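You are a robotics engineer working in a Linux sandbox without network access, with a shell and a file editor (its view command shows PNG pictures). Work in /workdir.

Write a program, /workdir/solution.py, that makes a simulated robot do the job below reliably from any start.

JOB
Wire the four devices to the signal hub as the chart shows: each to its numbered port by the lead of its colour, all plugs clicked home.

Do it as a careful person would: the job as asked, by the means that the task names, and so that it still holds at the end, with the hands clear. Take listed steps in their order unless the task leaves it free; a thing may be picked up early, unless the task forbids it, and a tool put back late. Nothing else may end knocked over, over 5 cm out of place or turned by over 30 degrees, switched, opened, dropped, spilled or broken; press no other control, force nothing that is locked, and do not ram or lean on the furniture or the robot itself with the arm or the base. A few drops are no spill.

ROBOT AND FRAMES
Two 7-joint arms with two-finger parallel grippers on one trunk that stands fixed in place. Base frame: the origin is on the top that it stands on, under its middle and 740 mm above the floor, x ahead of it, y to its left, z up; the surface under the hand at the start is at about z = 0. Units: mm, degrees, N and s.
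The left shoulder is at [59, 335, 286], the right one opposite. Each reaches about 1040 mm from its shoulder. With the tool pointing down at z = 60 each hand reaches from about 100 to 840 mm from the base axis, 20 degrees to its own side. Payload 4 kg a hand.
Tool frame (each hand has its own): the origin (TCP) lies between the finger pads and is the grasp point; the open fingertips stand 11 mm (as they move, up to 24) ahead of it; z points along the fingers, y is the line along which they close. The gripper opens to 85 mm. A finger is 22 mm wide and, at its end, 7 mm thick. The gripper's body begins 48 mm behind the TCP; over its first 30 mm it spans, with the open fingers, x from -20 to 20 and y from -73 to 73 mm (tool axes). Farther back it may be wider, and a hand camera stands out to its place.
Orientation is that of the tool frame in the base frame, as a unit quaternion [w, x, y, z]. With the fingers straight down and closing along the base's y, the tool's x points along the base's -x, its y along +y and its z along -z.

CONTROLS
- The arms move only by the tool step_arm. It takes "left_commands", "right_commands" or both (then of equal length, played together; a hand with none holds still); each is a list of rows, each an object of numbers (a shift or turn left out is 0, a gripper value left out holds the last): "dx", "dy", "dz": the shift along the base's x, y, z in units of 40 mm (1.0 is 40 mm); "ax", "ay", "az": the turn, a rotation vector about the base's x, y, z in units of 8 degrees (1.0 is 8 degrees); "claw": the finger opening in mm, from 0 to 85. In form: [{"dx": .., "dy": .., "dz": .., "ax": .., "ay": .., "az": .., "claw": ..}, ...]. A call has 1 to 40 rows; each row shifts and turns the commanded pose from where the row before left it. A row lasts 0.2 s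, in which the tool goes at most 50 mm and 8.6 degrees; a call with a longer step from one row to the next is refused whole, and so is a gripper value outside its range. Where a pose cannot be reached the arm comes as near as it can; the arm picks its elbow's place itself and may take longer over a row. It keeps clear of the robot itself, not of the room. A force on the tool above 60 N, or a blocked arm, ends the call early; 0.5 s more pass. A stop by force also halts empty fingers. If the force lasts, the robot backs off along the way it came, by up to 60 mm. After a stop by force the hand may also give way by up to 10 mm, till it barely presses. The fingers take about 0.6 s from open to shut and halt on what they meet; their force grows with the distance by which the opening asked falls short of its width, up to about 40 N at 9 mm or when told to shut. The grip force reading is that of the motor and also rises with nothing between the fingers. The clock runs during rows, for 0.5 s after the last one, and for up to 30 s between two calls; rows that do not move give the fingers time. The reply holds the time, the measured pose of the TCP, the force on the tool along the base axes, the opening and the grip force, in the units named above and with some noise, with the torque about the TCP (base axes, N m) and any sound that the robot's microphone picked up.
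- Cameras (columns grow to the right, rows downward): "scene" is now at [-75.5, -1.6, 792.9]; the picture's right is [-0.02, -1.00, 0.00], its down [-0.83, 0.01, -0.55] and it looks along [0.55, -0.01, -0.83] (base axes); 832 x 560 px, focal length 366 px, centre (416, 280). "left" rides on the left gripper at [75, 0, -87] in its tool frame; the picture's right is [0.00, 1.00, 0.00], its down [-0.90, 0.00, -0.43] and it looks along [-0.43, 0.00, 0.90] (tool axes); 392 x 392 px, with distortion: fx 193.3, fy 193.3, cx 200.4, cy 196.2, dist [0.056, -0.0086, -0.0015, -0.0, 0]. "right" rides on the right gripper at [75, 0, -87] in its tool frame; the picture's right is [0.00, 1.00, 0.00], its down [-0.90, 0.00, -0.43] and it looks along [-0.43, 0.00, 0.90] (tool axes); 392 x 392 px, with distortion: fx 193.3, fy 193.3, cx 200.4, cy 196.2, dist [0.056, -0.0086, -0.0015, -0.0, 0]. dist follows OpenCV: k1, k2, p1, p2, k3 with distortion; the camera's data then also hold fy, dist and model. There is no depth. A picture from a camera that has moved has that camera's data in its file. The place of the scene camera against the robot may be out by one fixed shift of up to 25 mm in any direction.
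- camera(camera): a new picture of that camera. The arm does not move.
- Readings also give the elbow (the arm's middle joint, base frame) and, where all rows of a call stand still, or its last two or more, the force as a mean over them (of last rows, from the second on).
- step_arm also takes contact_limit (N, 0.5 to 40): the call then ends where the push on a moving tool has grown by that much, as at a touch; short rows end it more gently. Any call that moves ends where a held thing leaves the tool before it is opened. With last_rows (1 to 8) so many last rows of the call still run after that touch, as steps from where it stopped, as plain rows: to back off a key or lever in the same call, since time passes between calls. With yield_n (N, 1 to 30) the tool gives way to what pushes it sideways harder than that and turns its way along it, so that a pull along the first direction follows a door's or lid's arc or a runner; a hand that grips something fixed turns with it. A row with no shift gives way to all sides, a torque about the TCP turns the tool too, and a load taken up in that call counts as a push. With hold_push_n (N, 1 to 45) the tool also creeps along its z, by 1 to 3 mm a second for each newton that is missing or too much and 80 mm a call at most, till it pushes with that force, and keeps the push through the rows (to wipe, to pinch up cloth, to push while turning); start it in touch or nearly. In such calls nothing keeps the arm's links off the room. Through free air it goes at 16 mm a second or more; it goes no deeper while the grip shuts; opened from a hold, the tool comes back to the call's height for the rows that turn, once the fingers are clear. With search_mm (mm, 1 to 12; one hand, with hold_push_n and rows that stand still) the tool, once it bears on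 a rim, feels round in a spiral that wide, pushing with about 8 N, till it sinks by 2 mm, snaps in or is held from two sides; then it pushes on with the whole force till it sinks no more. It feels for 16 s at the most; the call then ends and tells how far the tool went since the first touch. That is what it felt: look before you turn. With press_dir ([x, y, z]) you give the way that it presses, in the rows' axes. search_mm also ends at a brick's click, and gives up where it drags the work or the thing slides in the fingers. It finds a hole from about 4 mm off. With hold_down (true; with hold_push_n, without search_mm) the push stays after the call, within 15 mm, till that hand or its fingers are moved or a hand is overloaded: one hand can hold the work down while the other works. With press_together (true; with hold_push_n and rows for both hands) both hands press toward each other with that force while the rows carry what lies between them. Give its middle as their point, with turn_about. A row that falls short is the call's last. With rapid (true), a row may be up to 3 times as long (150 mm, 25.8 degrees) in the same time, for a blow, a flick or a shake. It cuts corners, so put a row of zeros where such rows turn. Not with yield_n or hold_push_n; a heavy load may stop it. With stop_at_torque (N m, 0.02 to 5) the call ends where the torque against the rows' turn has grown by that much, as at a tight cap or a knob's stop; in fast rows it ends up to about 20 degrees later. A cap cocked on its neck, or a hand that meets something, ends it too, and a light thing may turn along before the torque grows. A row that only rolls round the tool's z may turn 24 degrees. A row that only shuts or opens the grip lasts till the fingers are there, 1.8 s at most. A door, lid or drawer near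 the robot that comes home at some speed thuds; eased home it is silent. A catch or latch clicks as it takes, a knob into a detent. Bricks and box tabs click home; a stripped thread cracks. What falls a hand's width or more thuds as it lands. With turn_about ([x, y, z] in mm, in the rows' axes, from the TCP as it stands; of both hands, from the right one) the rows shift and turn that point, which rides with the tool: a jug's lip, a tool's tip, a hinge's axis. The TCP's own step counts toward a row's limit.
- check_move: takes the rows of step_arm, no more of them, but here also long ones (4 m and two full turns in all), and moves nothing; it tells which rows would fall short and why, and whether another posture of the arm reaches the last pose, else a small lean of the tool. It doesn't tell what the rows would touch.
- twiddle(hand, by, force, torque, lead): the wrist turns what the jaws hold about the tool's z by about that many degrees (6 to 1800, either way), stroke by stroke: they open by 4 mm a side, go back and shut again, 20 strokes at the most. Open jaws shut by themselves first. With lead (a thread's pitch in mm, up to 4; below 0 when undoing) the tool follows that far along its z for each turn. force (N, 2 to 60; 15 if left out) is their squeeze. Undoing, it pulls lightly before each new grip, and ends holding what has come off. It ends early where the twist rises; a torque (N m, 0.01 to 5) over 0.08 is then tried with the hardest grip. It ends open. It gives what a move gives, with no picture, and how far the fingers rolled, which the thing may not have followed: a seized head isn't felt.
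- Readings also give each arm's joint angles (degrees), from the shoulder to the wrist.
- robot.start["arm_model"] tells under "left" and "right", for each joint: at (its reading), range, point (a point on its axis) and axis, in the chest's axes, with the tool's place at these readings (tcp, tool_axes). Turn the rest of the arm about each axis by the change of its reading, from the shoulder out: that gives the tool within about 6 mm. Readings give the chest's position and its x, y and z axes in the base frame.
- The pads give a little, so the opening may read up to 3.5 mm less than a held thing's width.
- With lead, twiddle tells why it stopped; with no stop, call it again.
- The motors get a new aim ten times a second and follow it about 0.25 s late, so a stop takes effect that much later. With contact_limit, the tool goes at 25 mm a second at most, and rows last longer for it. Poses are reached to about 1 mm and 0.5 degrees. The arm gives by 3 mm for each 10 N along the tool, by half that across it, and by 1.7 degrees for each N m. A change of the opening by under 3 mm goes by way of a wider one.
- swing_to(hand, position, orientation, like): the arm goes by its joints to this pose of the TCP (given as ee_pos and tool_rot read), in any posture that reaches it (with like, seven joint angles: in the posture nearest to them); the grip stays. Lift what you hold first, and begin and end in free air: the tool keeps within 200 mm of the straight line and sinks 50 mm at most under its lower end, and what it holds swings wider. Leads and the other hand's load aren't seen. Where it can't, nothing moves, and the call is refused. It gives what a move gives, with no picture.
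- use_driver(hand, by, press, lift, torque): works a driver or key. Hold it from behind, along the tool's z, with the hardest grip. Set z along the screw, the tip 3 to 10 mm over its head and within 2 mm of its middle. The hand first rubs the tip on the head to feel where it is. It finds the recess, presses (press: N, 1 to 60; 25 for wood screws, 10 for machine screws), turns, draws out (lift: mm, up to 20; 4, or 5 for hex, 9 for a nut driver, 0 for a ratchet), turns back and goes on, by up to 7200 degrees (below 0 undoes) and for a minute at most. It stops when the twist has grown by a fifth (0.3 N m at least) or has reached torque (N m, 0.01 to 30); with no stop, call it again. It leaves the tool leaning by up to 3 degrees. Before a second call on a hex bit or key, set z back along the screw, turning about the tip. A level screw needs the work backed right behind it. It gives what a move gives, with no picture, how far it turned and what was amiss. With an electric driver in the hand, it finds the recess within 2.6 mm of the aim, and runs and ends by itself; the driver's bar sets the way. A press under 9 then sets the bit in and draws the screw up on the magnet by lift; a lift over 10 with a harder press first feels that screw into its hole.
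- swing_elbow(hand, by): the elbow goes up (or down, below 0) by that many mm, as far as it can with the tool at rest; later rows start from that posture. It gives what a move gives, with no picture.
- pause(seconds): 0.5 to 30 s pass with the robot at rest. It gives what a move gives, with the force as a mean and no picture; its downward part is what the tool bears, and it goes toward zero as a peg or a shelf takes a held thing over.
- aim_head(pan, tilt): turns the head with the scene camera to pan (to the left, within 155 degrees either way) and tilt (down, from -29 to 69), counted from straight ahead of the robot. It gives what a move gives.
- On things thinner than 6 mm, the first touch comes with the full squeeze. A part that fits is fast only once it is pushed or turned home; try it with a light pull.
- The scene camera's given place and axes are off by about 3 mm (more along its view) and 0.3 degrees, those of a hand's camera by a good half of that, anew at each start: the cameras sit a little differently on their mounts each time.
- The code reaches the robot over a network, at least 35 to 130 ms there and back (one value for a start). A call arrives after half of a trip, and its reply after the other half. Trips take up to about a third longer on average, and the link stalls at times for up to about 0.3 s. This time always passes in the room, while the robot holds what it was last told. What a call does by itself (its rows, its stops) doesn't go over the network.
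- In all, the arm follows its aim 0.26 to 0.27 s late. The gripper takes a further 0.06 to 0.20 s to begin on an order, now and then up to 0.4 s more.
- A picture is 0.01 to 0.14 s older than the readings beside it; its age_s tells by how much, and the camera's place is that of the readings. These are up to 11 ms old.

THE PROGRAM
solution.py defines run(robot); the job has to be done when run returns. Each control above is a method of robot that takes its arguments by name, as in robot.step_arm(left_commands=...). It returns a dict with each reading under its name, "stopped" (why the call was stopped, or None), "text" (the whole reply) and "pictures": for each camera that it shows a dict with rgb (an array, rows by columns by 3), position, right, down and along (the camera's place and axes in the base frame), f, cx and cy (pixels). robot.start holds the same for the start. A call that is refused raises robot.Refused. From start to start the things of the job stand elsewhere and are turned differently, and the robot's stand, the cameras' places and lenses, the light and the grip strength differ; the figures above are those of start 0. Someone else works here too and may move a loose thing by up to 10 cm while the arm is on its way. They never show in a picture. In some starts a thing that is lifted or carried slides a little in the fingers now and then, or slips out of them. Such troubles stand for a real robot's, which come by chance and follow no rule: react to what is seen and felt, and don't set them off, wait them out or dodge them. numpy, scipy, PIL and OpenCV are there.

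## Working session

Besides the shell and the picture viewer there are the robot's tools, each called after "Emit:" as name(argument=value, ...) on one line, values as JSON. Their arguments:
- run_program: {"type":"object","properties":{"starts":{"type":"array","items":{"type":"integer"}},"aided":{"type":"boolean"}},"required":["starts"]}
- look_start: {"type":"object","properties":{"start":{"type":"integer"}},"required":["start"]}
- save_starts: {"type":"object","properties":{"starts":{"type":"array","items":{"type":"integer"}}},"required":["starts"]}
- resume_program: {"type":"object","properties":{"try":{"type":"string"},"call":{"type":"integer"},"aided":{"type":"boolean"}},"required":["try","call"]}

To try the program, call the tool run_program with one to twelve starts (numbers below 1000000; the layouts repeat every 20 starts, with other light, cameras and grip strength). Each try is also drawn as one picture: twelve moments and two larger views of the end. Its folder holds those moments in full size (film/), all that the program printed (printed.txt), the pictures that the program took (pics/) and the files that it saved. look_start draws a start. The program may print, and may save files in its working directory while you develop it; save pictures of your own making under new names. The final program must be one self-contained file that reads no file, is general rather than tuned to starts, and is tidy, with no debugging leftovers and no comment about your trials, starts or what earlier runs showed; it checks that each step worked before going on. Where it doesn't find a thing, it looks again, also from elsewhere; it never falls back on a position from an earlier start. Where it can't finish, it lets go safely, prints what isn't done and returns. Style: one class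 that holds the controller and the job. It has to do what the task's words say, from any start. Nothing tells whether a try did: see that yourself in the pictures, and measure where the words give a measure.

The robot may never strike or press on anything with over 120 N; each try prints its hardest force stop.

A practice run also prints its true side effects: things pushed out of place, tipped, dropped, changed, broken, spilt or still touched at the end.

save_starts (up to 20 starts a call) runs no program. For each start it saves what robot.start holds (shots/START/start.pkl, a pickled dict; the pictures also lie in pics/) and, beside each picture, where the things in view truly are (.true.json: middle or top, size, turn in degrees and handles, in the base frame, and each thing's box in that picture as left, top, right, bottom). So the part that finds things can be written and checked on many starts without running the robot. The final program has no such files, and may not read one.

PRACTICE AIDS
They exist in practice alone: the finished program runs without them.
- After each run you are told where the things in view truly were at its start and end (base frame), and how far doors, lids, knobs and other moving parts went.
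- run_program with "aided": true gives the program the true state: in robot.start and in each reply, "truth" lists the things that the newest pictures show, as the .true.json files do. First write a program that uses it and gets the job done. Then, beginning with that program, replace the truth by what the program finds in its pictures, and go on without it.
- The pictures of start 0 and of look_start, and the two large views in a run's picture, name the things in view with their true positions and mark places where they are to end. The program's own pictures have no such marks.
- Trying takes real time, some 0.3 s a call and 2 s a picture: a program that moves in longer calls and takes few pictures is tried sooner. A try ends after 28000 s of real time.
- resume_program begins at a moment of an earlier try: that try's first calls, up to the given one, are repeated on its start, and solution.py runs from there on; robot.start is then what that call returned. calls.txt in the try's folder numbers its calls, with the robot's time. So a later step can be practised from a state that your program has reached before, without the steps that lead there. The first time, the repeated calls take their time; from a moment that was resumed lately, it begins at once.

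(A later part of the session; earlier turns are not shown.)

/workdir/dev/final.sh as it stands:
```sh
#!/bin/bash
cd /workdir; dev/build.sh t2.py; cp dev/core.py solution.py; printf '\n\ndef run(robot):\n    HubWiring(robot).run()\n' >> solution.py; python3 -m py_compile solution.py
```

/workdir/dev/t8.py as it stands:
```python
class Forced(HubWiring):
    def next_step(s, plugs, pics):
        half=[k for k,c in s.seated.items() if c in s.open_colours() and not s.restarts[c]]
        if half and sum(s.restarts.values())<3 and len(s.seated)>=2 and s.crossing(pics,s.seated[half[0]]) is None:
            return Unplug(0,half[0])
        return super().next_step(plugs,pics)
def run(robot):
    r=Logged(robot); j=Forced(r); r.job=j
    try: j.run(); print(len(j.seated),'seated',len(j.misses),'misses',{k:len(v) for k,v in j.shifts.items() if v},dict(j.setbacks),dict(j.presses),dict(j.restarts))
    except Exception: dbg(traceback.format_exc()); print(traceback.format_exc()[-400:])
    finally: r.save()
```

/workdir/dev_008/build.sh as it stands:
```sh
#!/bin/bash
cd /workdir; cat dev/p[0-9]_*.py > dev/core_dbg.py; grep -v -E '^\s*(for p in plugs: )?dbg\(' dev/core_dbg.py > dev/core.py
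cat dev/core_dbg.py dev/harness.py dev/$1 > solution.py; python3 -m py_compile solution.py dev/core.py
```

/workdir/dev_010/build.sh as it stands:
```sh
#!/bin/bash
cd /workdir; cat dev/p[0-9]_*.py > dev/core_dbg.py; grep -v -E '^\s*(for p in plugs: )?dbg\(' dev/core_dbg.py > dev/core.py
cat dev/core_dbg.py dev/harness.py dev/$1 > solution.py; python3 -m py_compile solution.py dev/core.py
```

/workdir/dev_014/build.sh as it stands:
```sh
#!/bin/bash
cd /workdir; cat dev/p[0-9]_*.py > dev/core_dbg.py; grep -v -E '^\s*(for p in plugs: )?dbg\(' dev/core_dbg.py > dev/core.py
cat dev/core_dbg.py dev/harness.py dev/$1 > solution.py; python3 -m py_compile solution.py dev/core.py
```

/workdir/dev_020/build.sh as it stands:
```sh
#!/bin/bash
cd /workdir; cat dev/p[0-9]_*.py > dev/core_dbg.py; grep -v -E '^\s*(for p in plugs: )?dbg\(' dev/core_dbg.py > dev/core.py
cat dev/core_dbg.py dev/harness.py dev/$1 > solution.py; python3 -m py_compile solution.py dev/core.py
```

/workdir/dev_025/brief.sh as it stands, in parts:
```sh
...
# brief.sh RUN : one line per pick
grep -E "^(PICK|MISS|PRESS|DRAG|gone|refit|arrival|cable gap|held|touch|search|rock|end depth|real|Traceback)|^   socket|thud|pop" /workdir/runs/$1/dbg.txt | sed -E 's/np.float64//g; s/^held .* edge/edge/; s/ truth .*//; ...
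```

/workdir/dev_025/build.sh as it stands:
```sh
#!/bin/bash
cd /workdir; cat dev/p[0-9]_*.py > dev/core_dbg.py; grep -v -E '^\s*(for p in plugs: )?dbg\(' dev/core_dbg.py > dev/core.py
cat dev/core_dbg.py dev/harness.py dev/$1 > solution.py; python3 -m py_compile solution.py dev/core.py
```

```bash
cd /workdir; sed -n '/START OVER/,$p' runs/033_start80617/dbg.txt | grep -v -E "look_over|\[pic|check_sockets|settle" | sed 's/np.float64//g; s/ q\[[^]]*\]//' | cut -c1-170 | head -60; dev/build.sh t8.py
```

```text
START OVER yellow 0 6
IN SOCKET yellow 0 0 ((0.0), 'right', Pose(p=array([428.1, -17. ,  58.3]), yaw=-0.04441968754369441, lean=20, roll=0), 32)
  #63 t597 step_ r go/approach/grasp_in_socket/start_ov p[50, -68, 122] F[0.3, -0.4, 0.4] g46.5  
  #64 t598 step_ r grasp/grasp_in_socket/start_over p[37, -67, 85] F[0.0, 0.1, -0.4] g32.2  
  #65 t600 step_ r grasp/grasp_in_socket/start_over p[27, -67, 58] F[0.7, -0.4, 0.0] g32.2  
arrival 0.5
  #66 t601 step_ r grip/grasp/grasp_in_socket/start_ove p[27, -68, 58] F[-0.2, -0.9, 0.2] g15.7  
  #67 t604 step_ r nudge/pull_out/start_over p[57, -68, 59] F[0.1, -0.9, 0.2] g15.7 pop 
  #68 t632 step_ r carry/deliver/start_over p[51, -179, 58] F[0.9, -0.1, -0.3] g15.7  
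held [-0.  -0.  14.4] 20.1 edge -1.75 truth None
  #71 t635 step_ r nudge/plug_in/deliver/start_over p[29, -181, 58] F[-0.5, -0.4, -0.1] g15.7  stopped in row 6 (right hand): CONTACT l
touch depth 8.1
  #72 t637 step_ r nudge/push_home/plug_in/deliver p[24, -181, 59] F[0.7, 1.0, 0.6] g15.7 snap stopped in row 7 (right hand): CONTACT l
end depth 13.4 True
  #73 t638 step_ r grip/withdraw p[24, -181, 59] F[-0.1, 0.9, -0.3] g28.0  
  #74 t643 step_ r withdraw p[41, -182, 171] F[-0.3, 0.1, 0.2] g28.0  
   sockets 0.5 {1: 0.25, 2: 0.25, 3: 1.0, 4: 0.5, 5: 1.25, 6: 0.75, 7: 0.0}
  plug yellow [  93. -128.   11.] 93 -9 0.87 None
   option yellow [  93. -128.   11.] [(0, 0.0, 0.8)] trouble 0.5 []
PICK yellow [  93. -128.   11.] to 0 [ 22. -68.  45.] 0.8 right 20 0 32
  #89 t666 step_ l park/go/approach/handle p[99, -119, 370] F[0.1, -0.7, -0.5] g85.1  
  #90 t670 swing l park/go/approach/handle p[-30, 498, 400] F[0.2, -0.6, -0.2] g85.1  
  #91 t675 step_ r go/approach/handle p[95, -157, 93] F[-0.1, -0.3, 0.0] g46.2  
refit 0.9 [-1.  -0.7 -3.3] 0 None
replan ((0.0), 20, 0, 32)
  #93 t677 step_ r grasp/handle p[92, -145, 54] F[0.1, 0.4, 0.3] g32.5  
  #94 t679 step_ r grasp/handle p[92, -136, 27] F[-1.0, 0.6, 0.8] g32.5  
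arrival 0.8
  #95 t680 step_ r grip/grasp/handle p[92, -136, 27] F[0.1, -0.3, 0.7] g15.3  
  #96 t690 step_ r carry/deliver/handle p[53, -68, 62] F[0.0, 0.1, -0.9] g15.3  
held [-0.5 -0.  20.5] 20.1 edge 0.0 truth None
  #99 t693 step_ r nudge/plug_in/deliver/handle p[35, -68, 64] F[-1.8, -2.3, -0.8] g15.3  stopped in row 6 (right hand): CONTACT l
touch depth 6.8
  #100 t695 step_ r nudge/push_home/plug_in/deliver p[29, -68, 65] F[0.6, -1.0, -0.9] g15.3 snap stopped in row 7 (right hand): CONTACT l
end depth 12.5 True
  #101 t696 step_ r grip/withdraw p[29, -68, 65] F[1.2, 0.1, 0.5] g28.6  
  #102 t701 step_ r withdraw p[47, -69, 172] F[-0.7, -0.5, -0.1] g28.6  
   sockets 1.0 {0: 1.5, 1: 0.5, 2: 0.5, 3: 1.25, 4: 1.0, 5: 1.25, 6: 1.5, 7: 0.0}
  #111 t717 step_ l park/clear_hands p[3, 230, 370] F[-1.2, 0.6, 0.3] g85.1  
  #112 t719 swing l park/clear_hands p[-30, 498, 400] F[1.0, -0.4, -0.5] g85.1  
real 323 cpu 29
```

Emit:
run_program(starts=[82103,82208,82400,82517])

```text
start 82103: the program ran to its end; ended at 787 s after 341 calls; force stops 0; side effects: none; picture: runs/034_start82103/film.png
truly, at the start (base frame, mm): yellow lead middle [379.0, -297.0, 3.0]; yellow plug middle [415.0, -173.0, 8.0], turned -25.0 degrees; yellow plug middle [453.0, -191.0, 8.0], turned -25.0 degrees; green lead middle [390.0, -49.0, 3.0]; green plug middle [508.0, 5.0, 8.0], turned -78.0 degrees; green plug middle [517.0, -36.0, 8.0], turned -78.0 degrees; blue lead middle [722.0, 58.0, 3.0]; blue plug middle [598.0, 22.0, 8.0], turned -65.0 degrees; blue plug middle [616.0, -16.0, 8.0], turned 116.0 degrees; red lead middle [703.0, 202.0, 3.0]; red plug middle [578.0, 170.0, 8.0], turned 114.0 degrees; red plug middle [595.0, 131.0, 8.0], turned -67.0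 degrees; wiring chart middle [236.0, 170.0, 133.0], turned 36.0 degrees
truly, at the end (base frame, mm): yellow lead middle [415.0, -26.0, 33.0]; yellow plug middle [307.0, -67.0, 46.0], turned 46.0 degrees; yellow plug middle [387.0, 13.0, 45.0], turned -135.0 degrees; green lead middle [399.0, -100.0, 24.0]; green plug middle [450.0, 76.0, 45.0], turned 49.0 degrees; blue lead middle [577.0, 46.0, 19.0]; blue plug middle [562.0, 187.0, 45.0], turned 45.0 degrees; blue plug middle [419.0, 44.0, 46.0], turned 40.0 degrees; red lead middle [640.0, 109.0, 24.0]; red plug middle [643.0, 269.0, 45.0], turned -125.0 degrees; red plug middle [482.0, 108.0, 46.0], turned -125.0 degrees
All four devices are wired as the chart shows.
8 seated 0 misses {'yellow': 1} {} {6: 1} {'yellow': 1, 'red': 1, 'blue': 1}

start 82208: the program ran to its end; ended at 761 s after 321 calls; force stops 0; side effects: none; picture: runs/034_start82208/film.png
truly, at the start (base frame, mm): yellow lead middle [548.0, -118.0, 3.0]; yellow plug middle [549.0, 13.0, 8.0], turned 166.0 degrees; yellow plug middle [590.0, 3.0, 8.0], turned 166.0 degrees; green lead middle [448.0, -275.0, 3.0]; green plug middle [468.0, -147.0, 8.0], turned -20.0 degrees; green plug middle [508.0, -161.0, 8.0], turned -19.0 degrees; blue lead middle [587.0, 276.0, 3.0]; blue plug middle [573.0, 148.0, 8.0], turned 3.0 degrees; blue plug middle [615.0, 150.0, 8.0], turned 2.0 degrees; red lead middle [486.0, 269.0, 3.0]; red plug middle [434.0, 151.0, 8.0], turned 166.0 degrees; red plug middle [474.0, 140.0, 8.0], turned -15.0 degrees; wiring chart middle [168.0, -17.0, 133.0], turned 89.0 degrees
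truly, at the end (base frame, mm): yellow lead middle [536.0, -123.0, 31.0]; yellow plug middle [415.0, -181.0, 45.0], turned -94.0 degrees; yellow plug middle [415.0, -67.0, 46.0], turned 92.0 degrees; green lead middle [502.0, -138.0, 24.0]; green plug middle [415.0, -300.0, 45.0], turned -86.0 degrees; green plug middle [415.0, 22.0, 45.0], turned 90.0 degrees; blue lead middle [527.0, 76.0, 18.0]; blue plug middle [415.0, -22.0, 45.0], turned -92.0 degrees; red lead middle [526.0, 183.0, 23.0]; red plug middle [415.0, 68.0, 46.0], turned 81.0 degrees
All four devices are wired as the chart shows.
8 seated 0 misses {'yellow': 1, 'blue': 1} {} {7: 1} {'yellow': 1, 'red': 1, 'blue': 1}

start 82400: the program ran to its end; ended at 644 s after 300 calls; force stops 0; side effects: none; picture: runs/034_start82400/film.png
truly, at the start (base frame, mm): yellow lead middle [624.0, -31.0, 3.0]; yellow plug middle [496.0, -15.0, 8.0], turned -107.0 degrees; yellow plug middle [508.0, 25.0, 8.0], turned -107.0 degrees; green lead middle [672.0, -103.0, 3.0]; green plug middle [543.0, -103.0, 8.0], turned 81.0 degrees; green plug middle [549.0, -62.0, 8.0], turned 81.0 degrees; blue lead middle [393.0, 236.0, 3.0]; blue plug middle [464.0, 128.0, 8.0], turned 43.0 degrees; blue plug middle [495.0, 157.0, 8.0], turned 42.0 degrees; red lead middle [334.0, 130.0, 3.0]; red plug middle [391.0, 14.0, 8.0], turned -144.0 degrees; red plug middle [425.0, 38.0, 8.0], turned 35.0 degrees; wiring chart middle [257.0, -221.0, 133.0], turned 128.0 degrees
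truly, at the end (base frame, mm): yellow lead middle [612.0, -63.0, 21.0]; yellow plug middle [562.0, -188.0, 45.0], turned 136.0 degrees; yellow plug middle [483.0, -107.0, 46.0], turned -59.0 degrees; green lead middle [596.0, -95.0, 31.0]; green plug middle [647.0, -272.0, 45.0], turned 140.0 degrees; green plug middle [419.0, -45.0, 46.0], turned 160.0 degrees; blue lead middle [460.0, 78.0, 24.0]; blue plug middle [307.0, 67.0, 45.0], turned 90.0 degrees; blue plug middle [451.0, -76.0, 46.0], turned 127.0 degrees; red lead middle [385.0, 145.0, 22.0]; red plug middle [226.0, 148.0, 46.0], turned 125.0 degrees; red plug middle [387.0, -13.0, 45.0], turned -44.0 degrees
All four devices are wired as the chart shows.
8 seated 0 misses {'yellow': 1} {} {7: 1} {'green': 1, 'yellow': 1, 'red': 1}

start 82517: the program ran to its end; ended at 826 s after 349 calls; force stops 0; side effects: none; picture: runs/034_start82517/film.png
truly, at the start (base frame, mm): yellow lead middle [552.0, -178.0, 4.0]; yellow plug middle [572.0, -50.0, 8.0], turned -15.0 degrees; yellow plug middle [613.0, -63.0, 8.0], turned -16.0 degrees; green lead middle [529.0, -192.0, 6.0]; green plug middle [471.0, -65.0, 8.0], turned 18.0 degrees; green plug middle [522.0, -73.0, 8.0], turned 43.0 degrees; blue lead middle [523.0, 145.0, 3.0]; blue plug middle [514.0, 16.0, 8.0], turned 29.0 degrees; blue plug middle [551.0, 36.0, 8.0], turned 29.0 degrees; red lead middle [490.0, 333.0, 3.0]; red plug middle [464.0, 207.0, 8.0], turned 178.0 degrees; red plug middle [506.0, 205.0, 8.0], turned -2.0 degrees; wiring chart middle [193.0, -14.0, 133.0], turned 81.0 degrees
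truly, at the end (base frame, mm): yellow lead middle [531.0, -75.0, 23.0]; yellow plug middle [415.0, -18.0, 45.0], turned 113.0 degrees; yellow plug middle [415.0, -130.0, 45.0], turned 92.0 degrees; green lead middle [501.0, -90.0, 29.0]; green plug middle [415.0, -250.0, 45.0], turned 118.0 degrees; green plug middle [415.0, 72.0, 46.0], turned -98.0 degrees; blue lead middle [527.0, 116.0, 23.0]; blue plug middle [415.0, 230.0, 46.0], turned -79.0 degrees; blue plug middle [415.0, 28.0, 45.0], turned 73.0 degrees; red lead middle [524.0, 233.0, 20.0]; red plug middle [415.0, 345.0, 46.0], turned -79.0 degrees; red plug middle [415.0, 118.0, 45.0], turned 75.0 degrees
All four devices are wired as the chart shows.
8 seated 0 misses {'green': 1, 'yellow': 2} {} {5: 1} {'green': 1, 'red': 1, 'blue': 1}
```

```bash
cd /workdir; dev/final.sh; cp solution.py dev/final_035.py; mkdir -p dev_035; cp dev/p*.py dev_035/; echo "long lines:"; awk 'length>120' solution.py; echo "dbg/truth/open:"; grep -n -E "dbg|truth|open\(|pickle" solution.py; python3 - <<'EOF'
import ast,re
s=open('/workdir/solution.py').read(); t=ast.parse(s)
names=[n.name for n in ast.walk(t) if isinstance(n,ast.FunctionDef)]+[x.id for n in t.body if isinstance(n,ast.Assign) for x in ast.walk(n.targets[0]) if isinstance(x,ast.Name)]
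print('unused:',[n for n in names if len(re.findall(r'\b'+n+r'\b',s))<2], 'classes:',[n.name for n in t.body if isinstance(n,ast.ClassDef)], len(s.splitlines()),'lines')
EOF
sed -n '/def plan_unplug/,/def misses_of/p;/# -* the job/,$p' solution.py
```

```text
long lines:
dbg/truth/open:
unused: ['__init__'] classes: ['HubWiring'] 1570 lines
    def plan_unplug(self, pics, least_tries):
        """The half wired lead, if any, that has most earned a fresh start. One that hangs off the table stays in."""
        options = [Unplug(34 - 5 * self.tries[colour], socket) for socket, colour in self.seated.items()
                   if colour in self.open_colours() and self.tries[colour] >= least_tries
                   and self.restarts[colour] < 3 and self.crossing(pics, colour) is None]
        return min(options, default=None)

    def plan_detour(self, colour, socket):
        """A way to lift an unplugged end till the rest of its lead trails out from under the sockets.

        Returns the hand, its poses, and the socket in which the plug is to end: its device's, if that can be.
        """
        u, device = self.u_of(socket), self.wiring[colour][0]
        roomy = np.sign(280 * np.sign(self.u_of(device)) - u)
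        options = []
        for far, off, side, hand, end in itertools.product((175, 150), (0, 60, 120), (1, -1), HANDS, {device, socket}):
            places = ((far - 60, off / 2, 125, 0, 12), (far, off + 50, 220, 45, 0), (far, off + 160, 320, 90, -10),
                      (far - 15, off + 110, 170, 80, 5))
            way = [Pose(self.bench(n, u + side * aside, z), self.yaw + side * turn, lean)
                   for n, aside, z, turn, lean in places]
            first, last = (Pose(self.bench(45, self.u_of(k), 60), self.yaw, 20) for k in (socket, end))
            room = self.room(hand, [first, *way, self.raised(last, 110), last])
            cost = (175 - far) / 25 + off / 40 + 2 * (side != roomy) + 6 * (end != device) + max(6 - room, 0)
            options.append((cost, hand, way, end))
        return min(options, key=lambda option: option[0])[1:]

    def misses_of(self, plug):
    # ------------------------------------------------------------------ the job

    def open_colours(self):
        return [colour for colour, ends in self.wiring.items() if not all(end in self.seated for end in ends)]

    def find_work(self):
        """Look over the table, from elsewhere too if need be. Returns a step or None, the plugs and the pictures."""
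        pics = []
        for attempt in range(3):
            pics += self.look_over_table(attempt) or self.look_over_table(attempt + 1)
            if not pics:
                raise RuntimeError("the hands could not get a view of the table")
            self.table_end = self.table_end or self.find_table_end(pics)
            plugs = self.loose_plugs(pics)
            step = self.next_step(plugs, pics)
            if step:
                break
        return step, plugs, pics

    def inspect(self, attempt):
        """Check all sockets, and push home the plugs that stand out. True if that changed anything."""
        before = dict(self.seated)
        proud = self.check_sockets(attempt)
        for socket in before.keys() - self.seated.keys() - proud.keys():
            self.feel_for(before[socket], socket)
        proud = {socket: plug for socket, plug in proud.items() if self.presses[socket] < 6}
        for socket, plug in proud.items():
            self.press_in(plug, socket)
        self.in_doubt = bool(proud)
        return self.in_doubt or self.seated != before

    def wire(self):
        """Work till a check finds every plug home in its socket."""
        checks, idle = itertools.count(), 0
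        for _ in range(55):
            if self.in_doubt or not self.open_colours():
                self.inspect(next(checks))
                if not self.open_colours():
                    return
                continue
            step, plugs, pics = self.find_work()
            if step is None and not self.inspect(next(checks)):
                step = self.blind_drag(plugs, pics) or self.plan_unplug(pics, 0)
            idle = 0 if step else idle + 1
            if idle > 4:
                break
            if isinstance(step, Unplug):
                self.start_over(step.socket)
            elif isinstance(step, Drag):
                self.drag_lead(step)
            elif step and not self.handle(step, [plug for plug in plugs if plug is not step.plug], pics):
                self.misses.append(step.plug)
            self.withdraw()
        raise RuntimeError("the plugs could not all be put in")

    def clear_hands(self):
        """Put down whatever the hand holds, and park it."""
        if self.hand and self.origin is not None:
            self.put_down()
            self.withdraw()
        self.park()

    def run(self):
        try:
            for self.hand in HANDS:
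                self.park()
            self.spot_row()
            self.find_hub()
            self.read_chart(self.survey())
            self.wire()
            print("All four devices are wired as the chart shows.")
        except (RuntimeError, self.robot.Refused) as trouble:
            print(f"Not done: {trouble}. Leads not yet wired: {', '.join(self.open_colours() or HUES)}.")
        self.clear_hands()


def run(robot):
    HubWiring(robot).run()
```

Emit:
run_program(starts=[90000,90101,90202,90303,90404,90505,90606,90707,90808,90909])

```text
start 90000: the program ran to its end; ended at 423 s after 208 calls; force stops 0; side effects: none; picture: runs/035_start90000/film.png
truly, at the start (base frame, mm): yellow lead middle [624.0, -31.0, 3.0]; yellow plug middle [496.0, -15.0, 8.0], turned -107.0 degrees; yellow plug middle [508.0, 25.0, 8.0], turned -107.0 degrees; green lead middle [672.0, -103.0, 3.0]; green plug middle [543.0, -103.0, 8.0], turned 81.0 degrees; green plug middle [549.0, -62.0, 8.0], turned 81.0 degrees; blue lead middle [393.0, 236.0, 3.0]; blue plug middle [464.0, 128.0, 8.0], turned 43.0 degrees; blue plug middle [495.0, 157.0, 8.0], turned 42.0 degrees; red lead middle [334.0, 130.0, 3.0]; red plug middle [391.0, 14.0, 8.0], turned -144.0 degrees; red plug middle [425.0, 38.0, 8.0], turned 35.0 degrees; wiring chart middle [257.0, -221.0, 133.0], turned 128.0 degrees
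truly, at the end (base frame, mm): yellow lead middle [610.0, -60.0, 24.0]; yellow plug middle [562.0, -187.0, 45.0], turned -57.0 degrees; yellow plug middle [482.0, -108.0, 45.0], turned 131.0 degrees; green lead middle [595.0, -96.0, 24.0]; green plug middle [647.0, -272.0, 46.0], turned 152.0 degrees; green plug middle [419.0, -44.0, 46.0], turned 165.0 degrees; blue lead middle [460.0, 78.0, 24.0]; blue plug middle [308.0, 67.0, 46.0], turned -24.0 degrees; blue plug middle [450.0, -76.0, 45.0], turned 131.0 degrees; red lead middle [386.0, 146.0, 26.0]; red plug middle [226.0, 148.0, 46.0], turned -38.0 degrees; red plug middle [387.0, -12.0, 46.0], turned 125.0 degrees
All four devices are wired as the chart shows.

start 90101: the program ran to its end; ended at 454 s after 218 calls; force stops 0; side effects: none; picture: runs/035_start90101/film.png
truly, at the start (base frame, mm): yellow lead middle [567.0, -317.0, 3.0]; yellow plug middle [545.0, -190.0, 8.0], turned -180.0 degrees; yellow plug middle [587.0, -190.0, 8.0], turned -179.0 degrees; green lead middle [495.0, -332.0, 3.0]; green plug middle [454.0, -209.0, 8.0], turned 9.0 degrees; green plug middle [495.0, -202.0, 8.0], turned 9.0 degrees; blue lead middle [525.0, 141.0, 6.0]; blue plug middle [537.0, 18.0, 9.0], turned 35.0 degrees; blue plug middle [574.0, 23.0, 8.0], turned -156.0 degrees; red lead middle [530.0, 114.0, 4.0]; red plug middle [456.0, 10.0, 8.0], turned 158.0 degrees; red plug middle [498.0, -14.0, 8.0], turned 155.0 degrees; wiring chart middle [159.0, -32.0, 133.0], turned 89.0 degrees
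truly, at the end (base frame, mm): yellow lead middle [539.0, -226.0, 23.0]; yellow plug middle [415.0, -280.0, 45.0], turned 87.0 degrees; yellow plug middle [415.0, -168.0, 45.0], turned 89.0 degrees; green lead middle [504.0, -237.0, 27.0]; green plug middle [415.0, -400.0, 45.0], turned -88.0 degrees; green plug middle [415.0, -77.0, 45.0], turned -86.0 degrees; blue lead middle [529.0, -19.0, 22.0]; blue plug middle [415.0, 80.0, 45.0], turned -87.0 degrees; blue plug middle [415.0, -122.0, 46.0], turned -60.0 degrees; red lead middle [526.0, 82.0, 24.0]; red plug middle [415.0, 195.0, 45.0], turned 86.0 degrees; red plug middle [415.0, -32.0, 45.0], turned 94.0 degrees
All four devices are wired as the chart shows.

start 90202: the program ran to its end; ended at 443 s after 195 calls; force stops 0; side effects: none; picture: runs/035_start90202/film.png
truly, at the start (base frame, mm): yellow lead middle [486.0, -191.0, 2.0]; yellow plug middle [515.0, -65.0, 8.0], turned -22.0 degrees; yellow plug middle [554.0, -81.0, 8.0], turned -22.0 degrees; green lead middle [283.0, -139.0, 3.0]; green plug middle [394.0, -70.0, 8.0], turned -73.0 degrees; green plug middle [406.0, -110.0, 8.0], turned -73.0 degrees; blue lead middle [688.0, 82.0, 5.0]; blue plug middle [597.0, -10.0, 8.0], turned 141.0 degrees; blue plug middle [635.0, -37.0, 8.0], turned 147.0 degrees; red lead middle [637.0, 64.0, 8.0]; red plug middle [507.0, 44.0, 8.0], turned 95.0 degrees; red plug middle [527.0, 20.0, 9.0], turned 108.0 degrees; wiring chart middle [249.0, 208.0, 133.0], turned 54.0 degrees
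truly, at the end (base frame, mm): yellow lead middle [433.0, -116.0, 25.0]; yellow plug middle [308.0, -67.0, 46.0], turned 52.0 degrees; yellow plug middle [387.0, 13.0, 46.0], turned 51.0 degrees; green lead middle [399.0, -99.0, 24.0]; green plug middle [450.0, 76.0, 46.0], turned 83.0 degrees; blue lead middle [582.0, 52.0, 23.0]; blue plug middle [562.0, 187.0, 45.0], turned 42.0 degrees; blue plug middle [419.0, 44.0, 46.0], turned -119.0 degrees; red lead middle [617.0, 96.0, 26.0]; red plug middle [643.0, 268.0, 45.0], turned -122.0 degrees; red plug middle [482.0, 108.0, 46.0], turned -125.0 degrees
All four devices are wired as the chart shows.

start 90303: the program ran to its end; ended at 466 s after 207 calls; force stops 0; side effects: none; picture: runs/035_start90303/film.png
truly, at the start (base frame, mm): yellow lead middle [379.0, -297.0, 3.0]; yellow plug middle [415.0, -173.0, 8.0], turned -25.0 degrees; yellow plug middle [453.0, -191.0, 8.0], turned -25.0 degrees; green lead middle [390.0, -49.0, 3.0]; green plug middle [508.0, 5.0, 8.0], turned -78.0 degrees; green plug middle [517.0, -36.0, 8.0], turned -78.0 degrees; blue lead middle [722.0, 58.0, 3.0]; blue plug middle [598.0, 22.0, 8.0], turned -65.0 degrees; blue plug middle [616.0, -16.0, 8.0], turned 116.0 degrees; red lead middle [703.0, 202.0, 3.0]; red plug middle [578.0, 170.0, 8.0], turned 114.0 degrees; red plug middle [595.0, 131.0, 8.0], turned -67.0 degrees; wiring chart middle [236.0, 170.0, 133.0], turned 36.0 degrees
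truly, at the end (base frame, mm): yellow lead middle [431.0, -118.0, 29.0]; yellow plug middle [307.0, -67.0, 45.0], turned 45.0 degrees; yellow plug middle [387.0, 13.0, 45.0], turned 46.0 degrees; green lead middle [398.0, -100.0, 24.0]; green plug middle [222.0, -152.0, 45.0], turned 51.0 degrees; green plug middle [451.0, 76.0, 46.0], turned 53.0 degrees; blue lead middle [573.0, 35.0, 25.0]; blue plug middle [562.0, 187.0, 46.0], turned -98.0 degrees; blue plug middle [419.0, 44.0, 45.0], turned 41.0 degrees; red lead middle [643.0, 112.0, 25.0]; red plug middle [643.0, 269.0, 45.0], turned -133.0 degrees; red plug middle [482.0, 108.0, 45.0], turned 27.0 degrees
All four devices are wired as the chart shows.

start 90404: the program ran to its end; ended at 436 s after 207 calls; force stops 0; side effects: none; picture: runs/035_start90404/film.png
truly, at the start (base frame, mm): yellow lead middle [484.0, -13.0, 7.0]; yellow plug middle [382.0, 66.0, 8.0], turned 40.0 degrees; yellow plug middle [414.0, 93.0, 8.0], turned -139.0 degrees; green lead middle [629.0, -20.0, 3.0]; green plug middle [502.0, 6.0, 8.0], turned 69.0 degrees; green plug middle [517.0, 45.0, 8.0], turned 69.0 degrees; blue lead middle [426.0, 247.0, 3.0]; blue plug middle [453.0, 121.0, 8.0], turned -159.0 degrees; blue plug middle [492.0, 136.0, 8.0], turned -159.0 degrees; red lead middle [342.0, 289.0, 3.0]; red plug middle [368.0, 163.0, 8.0], turned -159.0 degrees; red plug middle [407.0, 178.0, 8.0], turned 21.0 degrees; wiring chart middle [274.0, -233.0, 133.0], turned 124.0 degrees
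truly, at the end (base frame, mm): yellow lead middle [517.0, 26.0, 25.0]; yellow plug middle [491.0, -117.0, 45.0], turned -47.0 degrees; yellow plug middle [412.0, -37.0, 45.0], turned 135.0 degrees; green lead middle [517.0, -33.0, 37.0]; green plug middle [349.0, 26.0, 46.0], turned -58.0 degrees; green plug middle [576.0, -202.0, 45.0], turned -40.0 degrees; blue lead middle [389.0, 148.0, 23.0]; blue plug middle [237.0, 138.0, 45.0], turned 140.0 degrees; blue plug middle [380.0, -6.0, 45.0], turned 144.0 degrees; red lead middle [315.0, 217.0, 24.0]; red plug middle [156.0, 219.0, 46.0], turned 60.0 degrees; red plug middle [316.0, 58.0, 45.0], turned 128.0 degrees
All four devices are wired as the chart shows.

start 90505: the program ran to its end; ended at 449 s after 207 calls; force stops 0; side effects: none; picture: runs/035_start90505/film.png
truly, at the start (base frame, mm): yellow lead middle [614.0, -66.0, 3.0]; yellow plug middle [547.0, 44.0, 8.0], turned -154.0 degrees; yellow plug middle [585.0, 60.0, 8.0], turned -158.0 degrees; green lead middle [571.0, 23.0, 8.0]; green plug middle [458.0, 83.0, 8.0], turned 57.0 degrees; green plug middle [481.0, 119.0, 8.0], turned 57.0 degrees; blue lead middle [351.0, 283.0, 3.0]; blue plug middle [422.0, 175.0, 8.0], turned 43.0 degrees; blue plug middle [453.0, 203.0, 8.0], turned 42.0 degrees; red lead middle [209.0, 228.0, 3.0]; red plug middle [297.0, 134.0, 8.0], turned -127.0 degrees; red plug middle [323.0, 167.0, 8.0], turned 52.0 degrees; wiring chart middle [280.0, -213.0, 133.0], turned 139.0 degrees
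truly, at the end (base frame, mm): yellow lead middle [541.0, 8.0, 23.0]; yellow plug middle [491.0, -117.0, 46.0], turned -55.0 degrees; yellow plug middle [412.0, -37.0, 45.0], turned 138.0 degrees; green lead middle [526.0, -25.0, 31.0]; green plug middle [576.0, -202.0, 45.0], turned 141.0 degrees; green plug middle [348.0, 26.0, 45.0], turned 137.0 degrees; blue lead middle [390.0, 148.0, 25.0]; blue plug middle [237.0, 138.0, 45.0], turned 119.0 degrees; blue plug middle [380.0, -6.0, 45.0], turned 138.0 degrees; red lead middle [311.0, 219.0, 25.0]; red plug middle [156.0, 219.0, 46.0], turned -40.0 degrees; red plug middle [316.0, 58.0, 45.0], turned 7.0 degrees
All four devices are wired as the chart shows.

start 90606: the program ran to its end; ended at 461 s after 221 calls; force stops 0; side effects: none; picture: runs/035_start90606/film.png
truly, at the start (base frame, mm): yellow lead middle [514.0, -138.0, 4.0]; yellow plug middle [460.0, -18.0, 8.0], turned -171.0 degrees; yellow plug middle [502.0, -14.0, 8.0], turned 6.0 degrees; green lead middle [548.0, -211.0, 3.0]; green plug middle [512.0, -87.0, 8.0], turned -173.0 degrees; green plug middle [553.0, -82.0, 8.0], turned 7.0 degrees; blue lead middle [647.0, 236.0, 0.0]; blue plug middle [571.0, 132.0, 8.0], turned 153.0 degrees; blue plug middle [608.0, 112.0, 8.0], turned 153.0 degrees; red lead middle [520.0, 201.0, 3.0]; red plug middle [481.0, 78.0, 8.0], turned 172.0 degrees; red plug middle [522.0, 72.0, 8.0], turned -8.0 degrees; wiring chart middle [174.0, 24.0, 133.0], turned 92.0 degrees
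truly, at the end (base frame, mm): yellow lead middle [536.0, -112.0, 22.0]; yellow plug middle [415.0, -180.0, 45.0], turned -89.0 degrees; yellow plug middle [415.0, -68.0, 45.0], turned 97.0 degrees; green lead middle [505.0, -138.0, 30.0]; green plug middle [415.0, -300.0, 45.0], turned 88.0 degrees; green plug middle [415.0, 22.0, 45.0], turned 94.0 degrees; blue lead middle [529.0, 82.0, 23.0]; blue plug middle [415.0, 180.0, 45.0], turned 90.0 degrees; blue plug middle [415.0, -22.0, 45.0], turned 87.0 degrees; red lead middle [526.0, 183.0, 25.0]; red plug middle [415.0, 295.0, 46.0], turned 72.0 degrees; red plug middle [415.0, 68.0, 45.0], turned 83.0 degrees
All four devices are wired as the chart shows.

start 90707: the program ran to its end; ended at 520 s after 231 calls; force stops 0; side effects: none; picture: runs/035_start90707/film.png
truly, at the start (base frame, mm): yellow lead middle [533.0, -156.0, 3.0]; yellow plug middle [534.0, -27.0, 8.0], turned 170.0 degrees; yellow plug middle [576.0, -34.0, 8.0], turned 170.0 degrees; green lead middle [439.0, -260.0, 3.0]; green plug middle [430.0, -130.0, 8.0], turned -9.0 degrees; green plug middle [471.0, -137.0, 8.0], turned -9.0 degrees; blue lead middle [524.0, 175.0, 3.0]; blue plug middle [568.0, 53.0, 8.0], turned 29.0 degrees; blue plug middle [605.0, 74.0, 8.0], turned 29.0 degrees; red lead middle [440.0, 107.0, 3.0]; red plug middle [448.0, -23.0, 8.0], turned -164.0 degrees; red plug middle [488.0, -12.0, 8.0], turned 15.0 degrees; wiring chart middle [170.0, 49.0, 133.0], turned 93.0 degrees
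truly, at the end (base frame, mm): yellow lead middle [539.0, -127.0, 25.0]; yellow plug middle [415.0, -180.0, 45.0], turned 87.0 degrees; yellow plug middle [415.0, -68.0, 46.0], turned 98.0 degrees; green lead middle [478.0, -138.0, 35.0]; green plug middle [415.0, 22.0, 46.0], turned 124.0 degrees; green plug middle [415.0, -300.0, 45.0], turned -90.0 degrees; blue lead middle [529.0, 82.0, 21.0]; blue plug middle [414.0, 180.0, 45.0], turned 93.0 degrees; blue plug middle [415.0, -22.0, 46.0], turned 86.0 degrees; red lead middle [526.0, 180.0, 25.0]; red plug middle [415.0, 295.0, 45.0], turned 86.0 degrees; red plug middle [415.0, 68.0, 46.0], turned 84.0 degrees
All four devices are wired as the chart shows.

start 90808: the program ran to its end; ended at 557 s after 258 calls; force stops 0; side effects: none; picture: runs/035_start90808/film.png
truly, at the start (base frame, mm): yellow lead middle [548.0, -118.0, 3.0]; yellow plug middle [549.0, 13.0, 8.0], turned 166.0 degrees; yellow plug middle [590.0, 3.0, 8.0], turned 166.0 degrees; green lead middle [448.0, -275.0, 3.0]; green plug middle [468.0, -147.0, 8.0], turned -20.0 degrees; green plug middle [508.0, -161.0, 8.0], turned -19.0 degrees; blue lead middle [587.0, 276.0, 3.0]; blue plug middle [573.0, 148.0, 8.0], turned 3.0 degrees; blue plug middle [615.0, 150.0, 8.0], turned 2.0 degrees; red lead middle [486.0, 269.0, 3.0]; red plug middle [434.0, 151.0, 8.0], turned 166.0 degrees; red plug middle [474.0, 140.0, 8.0], turned -15.0 degrees; wiring chart middle [168.0, -17.0, 133.0], turned 89.0 degrees
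truly, at the end (base frame, mm): yellow lead middle [536.0, -120.0, 21.0]; yellow plug middle [415.0, -180.0, 46.0], turned -106.0 degrees; yellow plug middle [415.0, -67.0, 46.0], turned -116.0 degrees; green lead middle [499.0, -137.0, 27.0]; green plug middle [415.0, -299.0, 46.0], turned -94.0 degrees; green plug middle [415.0, 22.0, 45.0], turned 84.0 degrees; blue lead middle [526.0, 71.0, 24.0]; blue plug middle [415.0, 179.0, 45.0], turned -88.0 degrees; blue plug middle [415.0, -22.0, 45.0], turned 94.0 degrees; red lead middle [526.0, 182.0, 23.0]; red plug middle [415.0, 295.0, 45.0], turned 87.0 degrees; red plug middle [415.0, 68.0, 45.0], turned 90.0 degrees
All four devices are wired as the chart shows.

start 90909: the program ran to its end; ended at 925 s after 379 calls; force stops 0; side effects: none; picture: runs/035_start90909/film.png
truly, at the start (base frame, mm): yellow lead middle [485.0, -197.0, 3.0]; yellow plug middle [465.0, -69.0, 8.0], turned -180.0 degrees; yellow plug middle [507.0, -69.0, 8.0], turned 180.0 degrees; green lead middle [448.0, -304.0, 4.0]; green plug middle [446.0, -172.0, 8.0], turned -9.0 degrees; green plug middle [496.0, -184.0, 8.0], turned -15.0 degrees; blue lead middle [645.0, 118.0, 0.0]; blue plug middle [568.0, 14.0, 8.0], turned 152.0 degrees; blue plug middle [605.0, -5.0, 8.0], turned 152.0 degrees; red lead middle [533.0, 26.0, 3.0]; red plug middle [548.0, -79.0, 8.0], turned 165.0 degrees; red plug middle [588.0, -90.0, 8.0], turned -15.0 degrees; wiring chart middle [168.0, -20.0, 133.0], turned 89.0 degrees
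truly, at the end (base frame, mm): yellow lead middle [529.0, -232.0, 22.0]; yellow plug middle [415.0, -168.0, 46.0], turned 98.0 degrees; yellow plug middle [415.0, -280.0, 45.0], turned 91.0 degrees; green lead middle [502.0, -237.0, 27.0]; green plug middle [415.0, -399.0, 45.0], turned 95.0 degrees; green plug middle [415.0, -77.0, 45.0], turned 90.0 degrees; blue lead middle [530.0, -18.0, 24.0]; blue plug middle [415.0, 80.0, 45.0], turned 86.0 degrees; blue plug middle [415.0, -122.0, 45.0], turned 88.0 degrees; red lead middle [477.0, 110.0, 30.0]; red plug middle [415.0, 195.0, 46.0], turned 14.0 degrees; red plug middle [415.0, -33.0, 46.0], turned -85.0 degrees
All four devices are wired as the chart shows.
```

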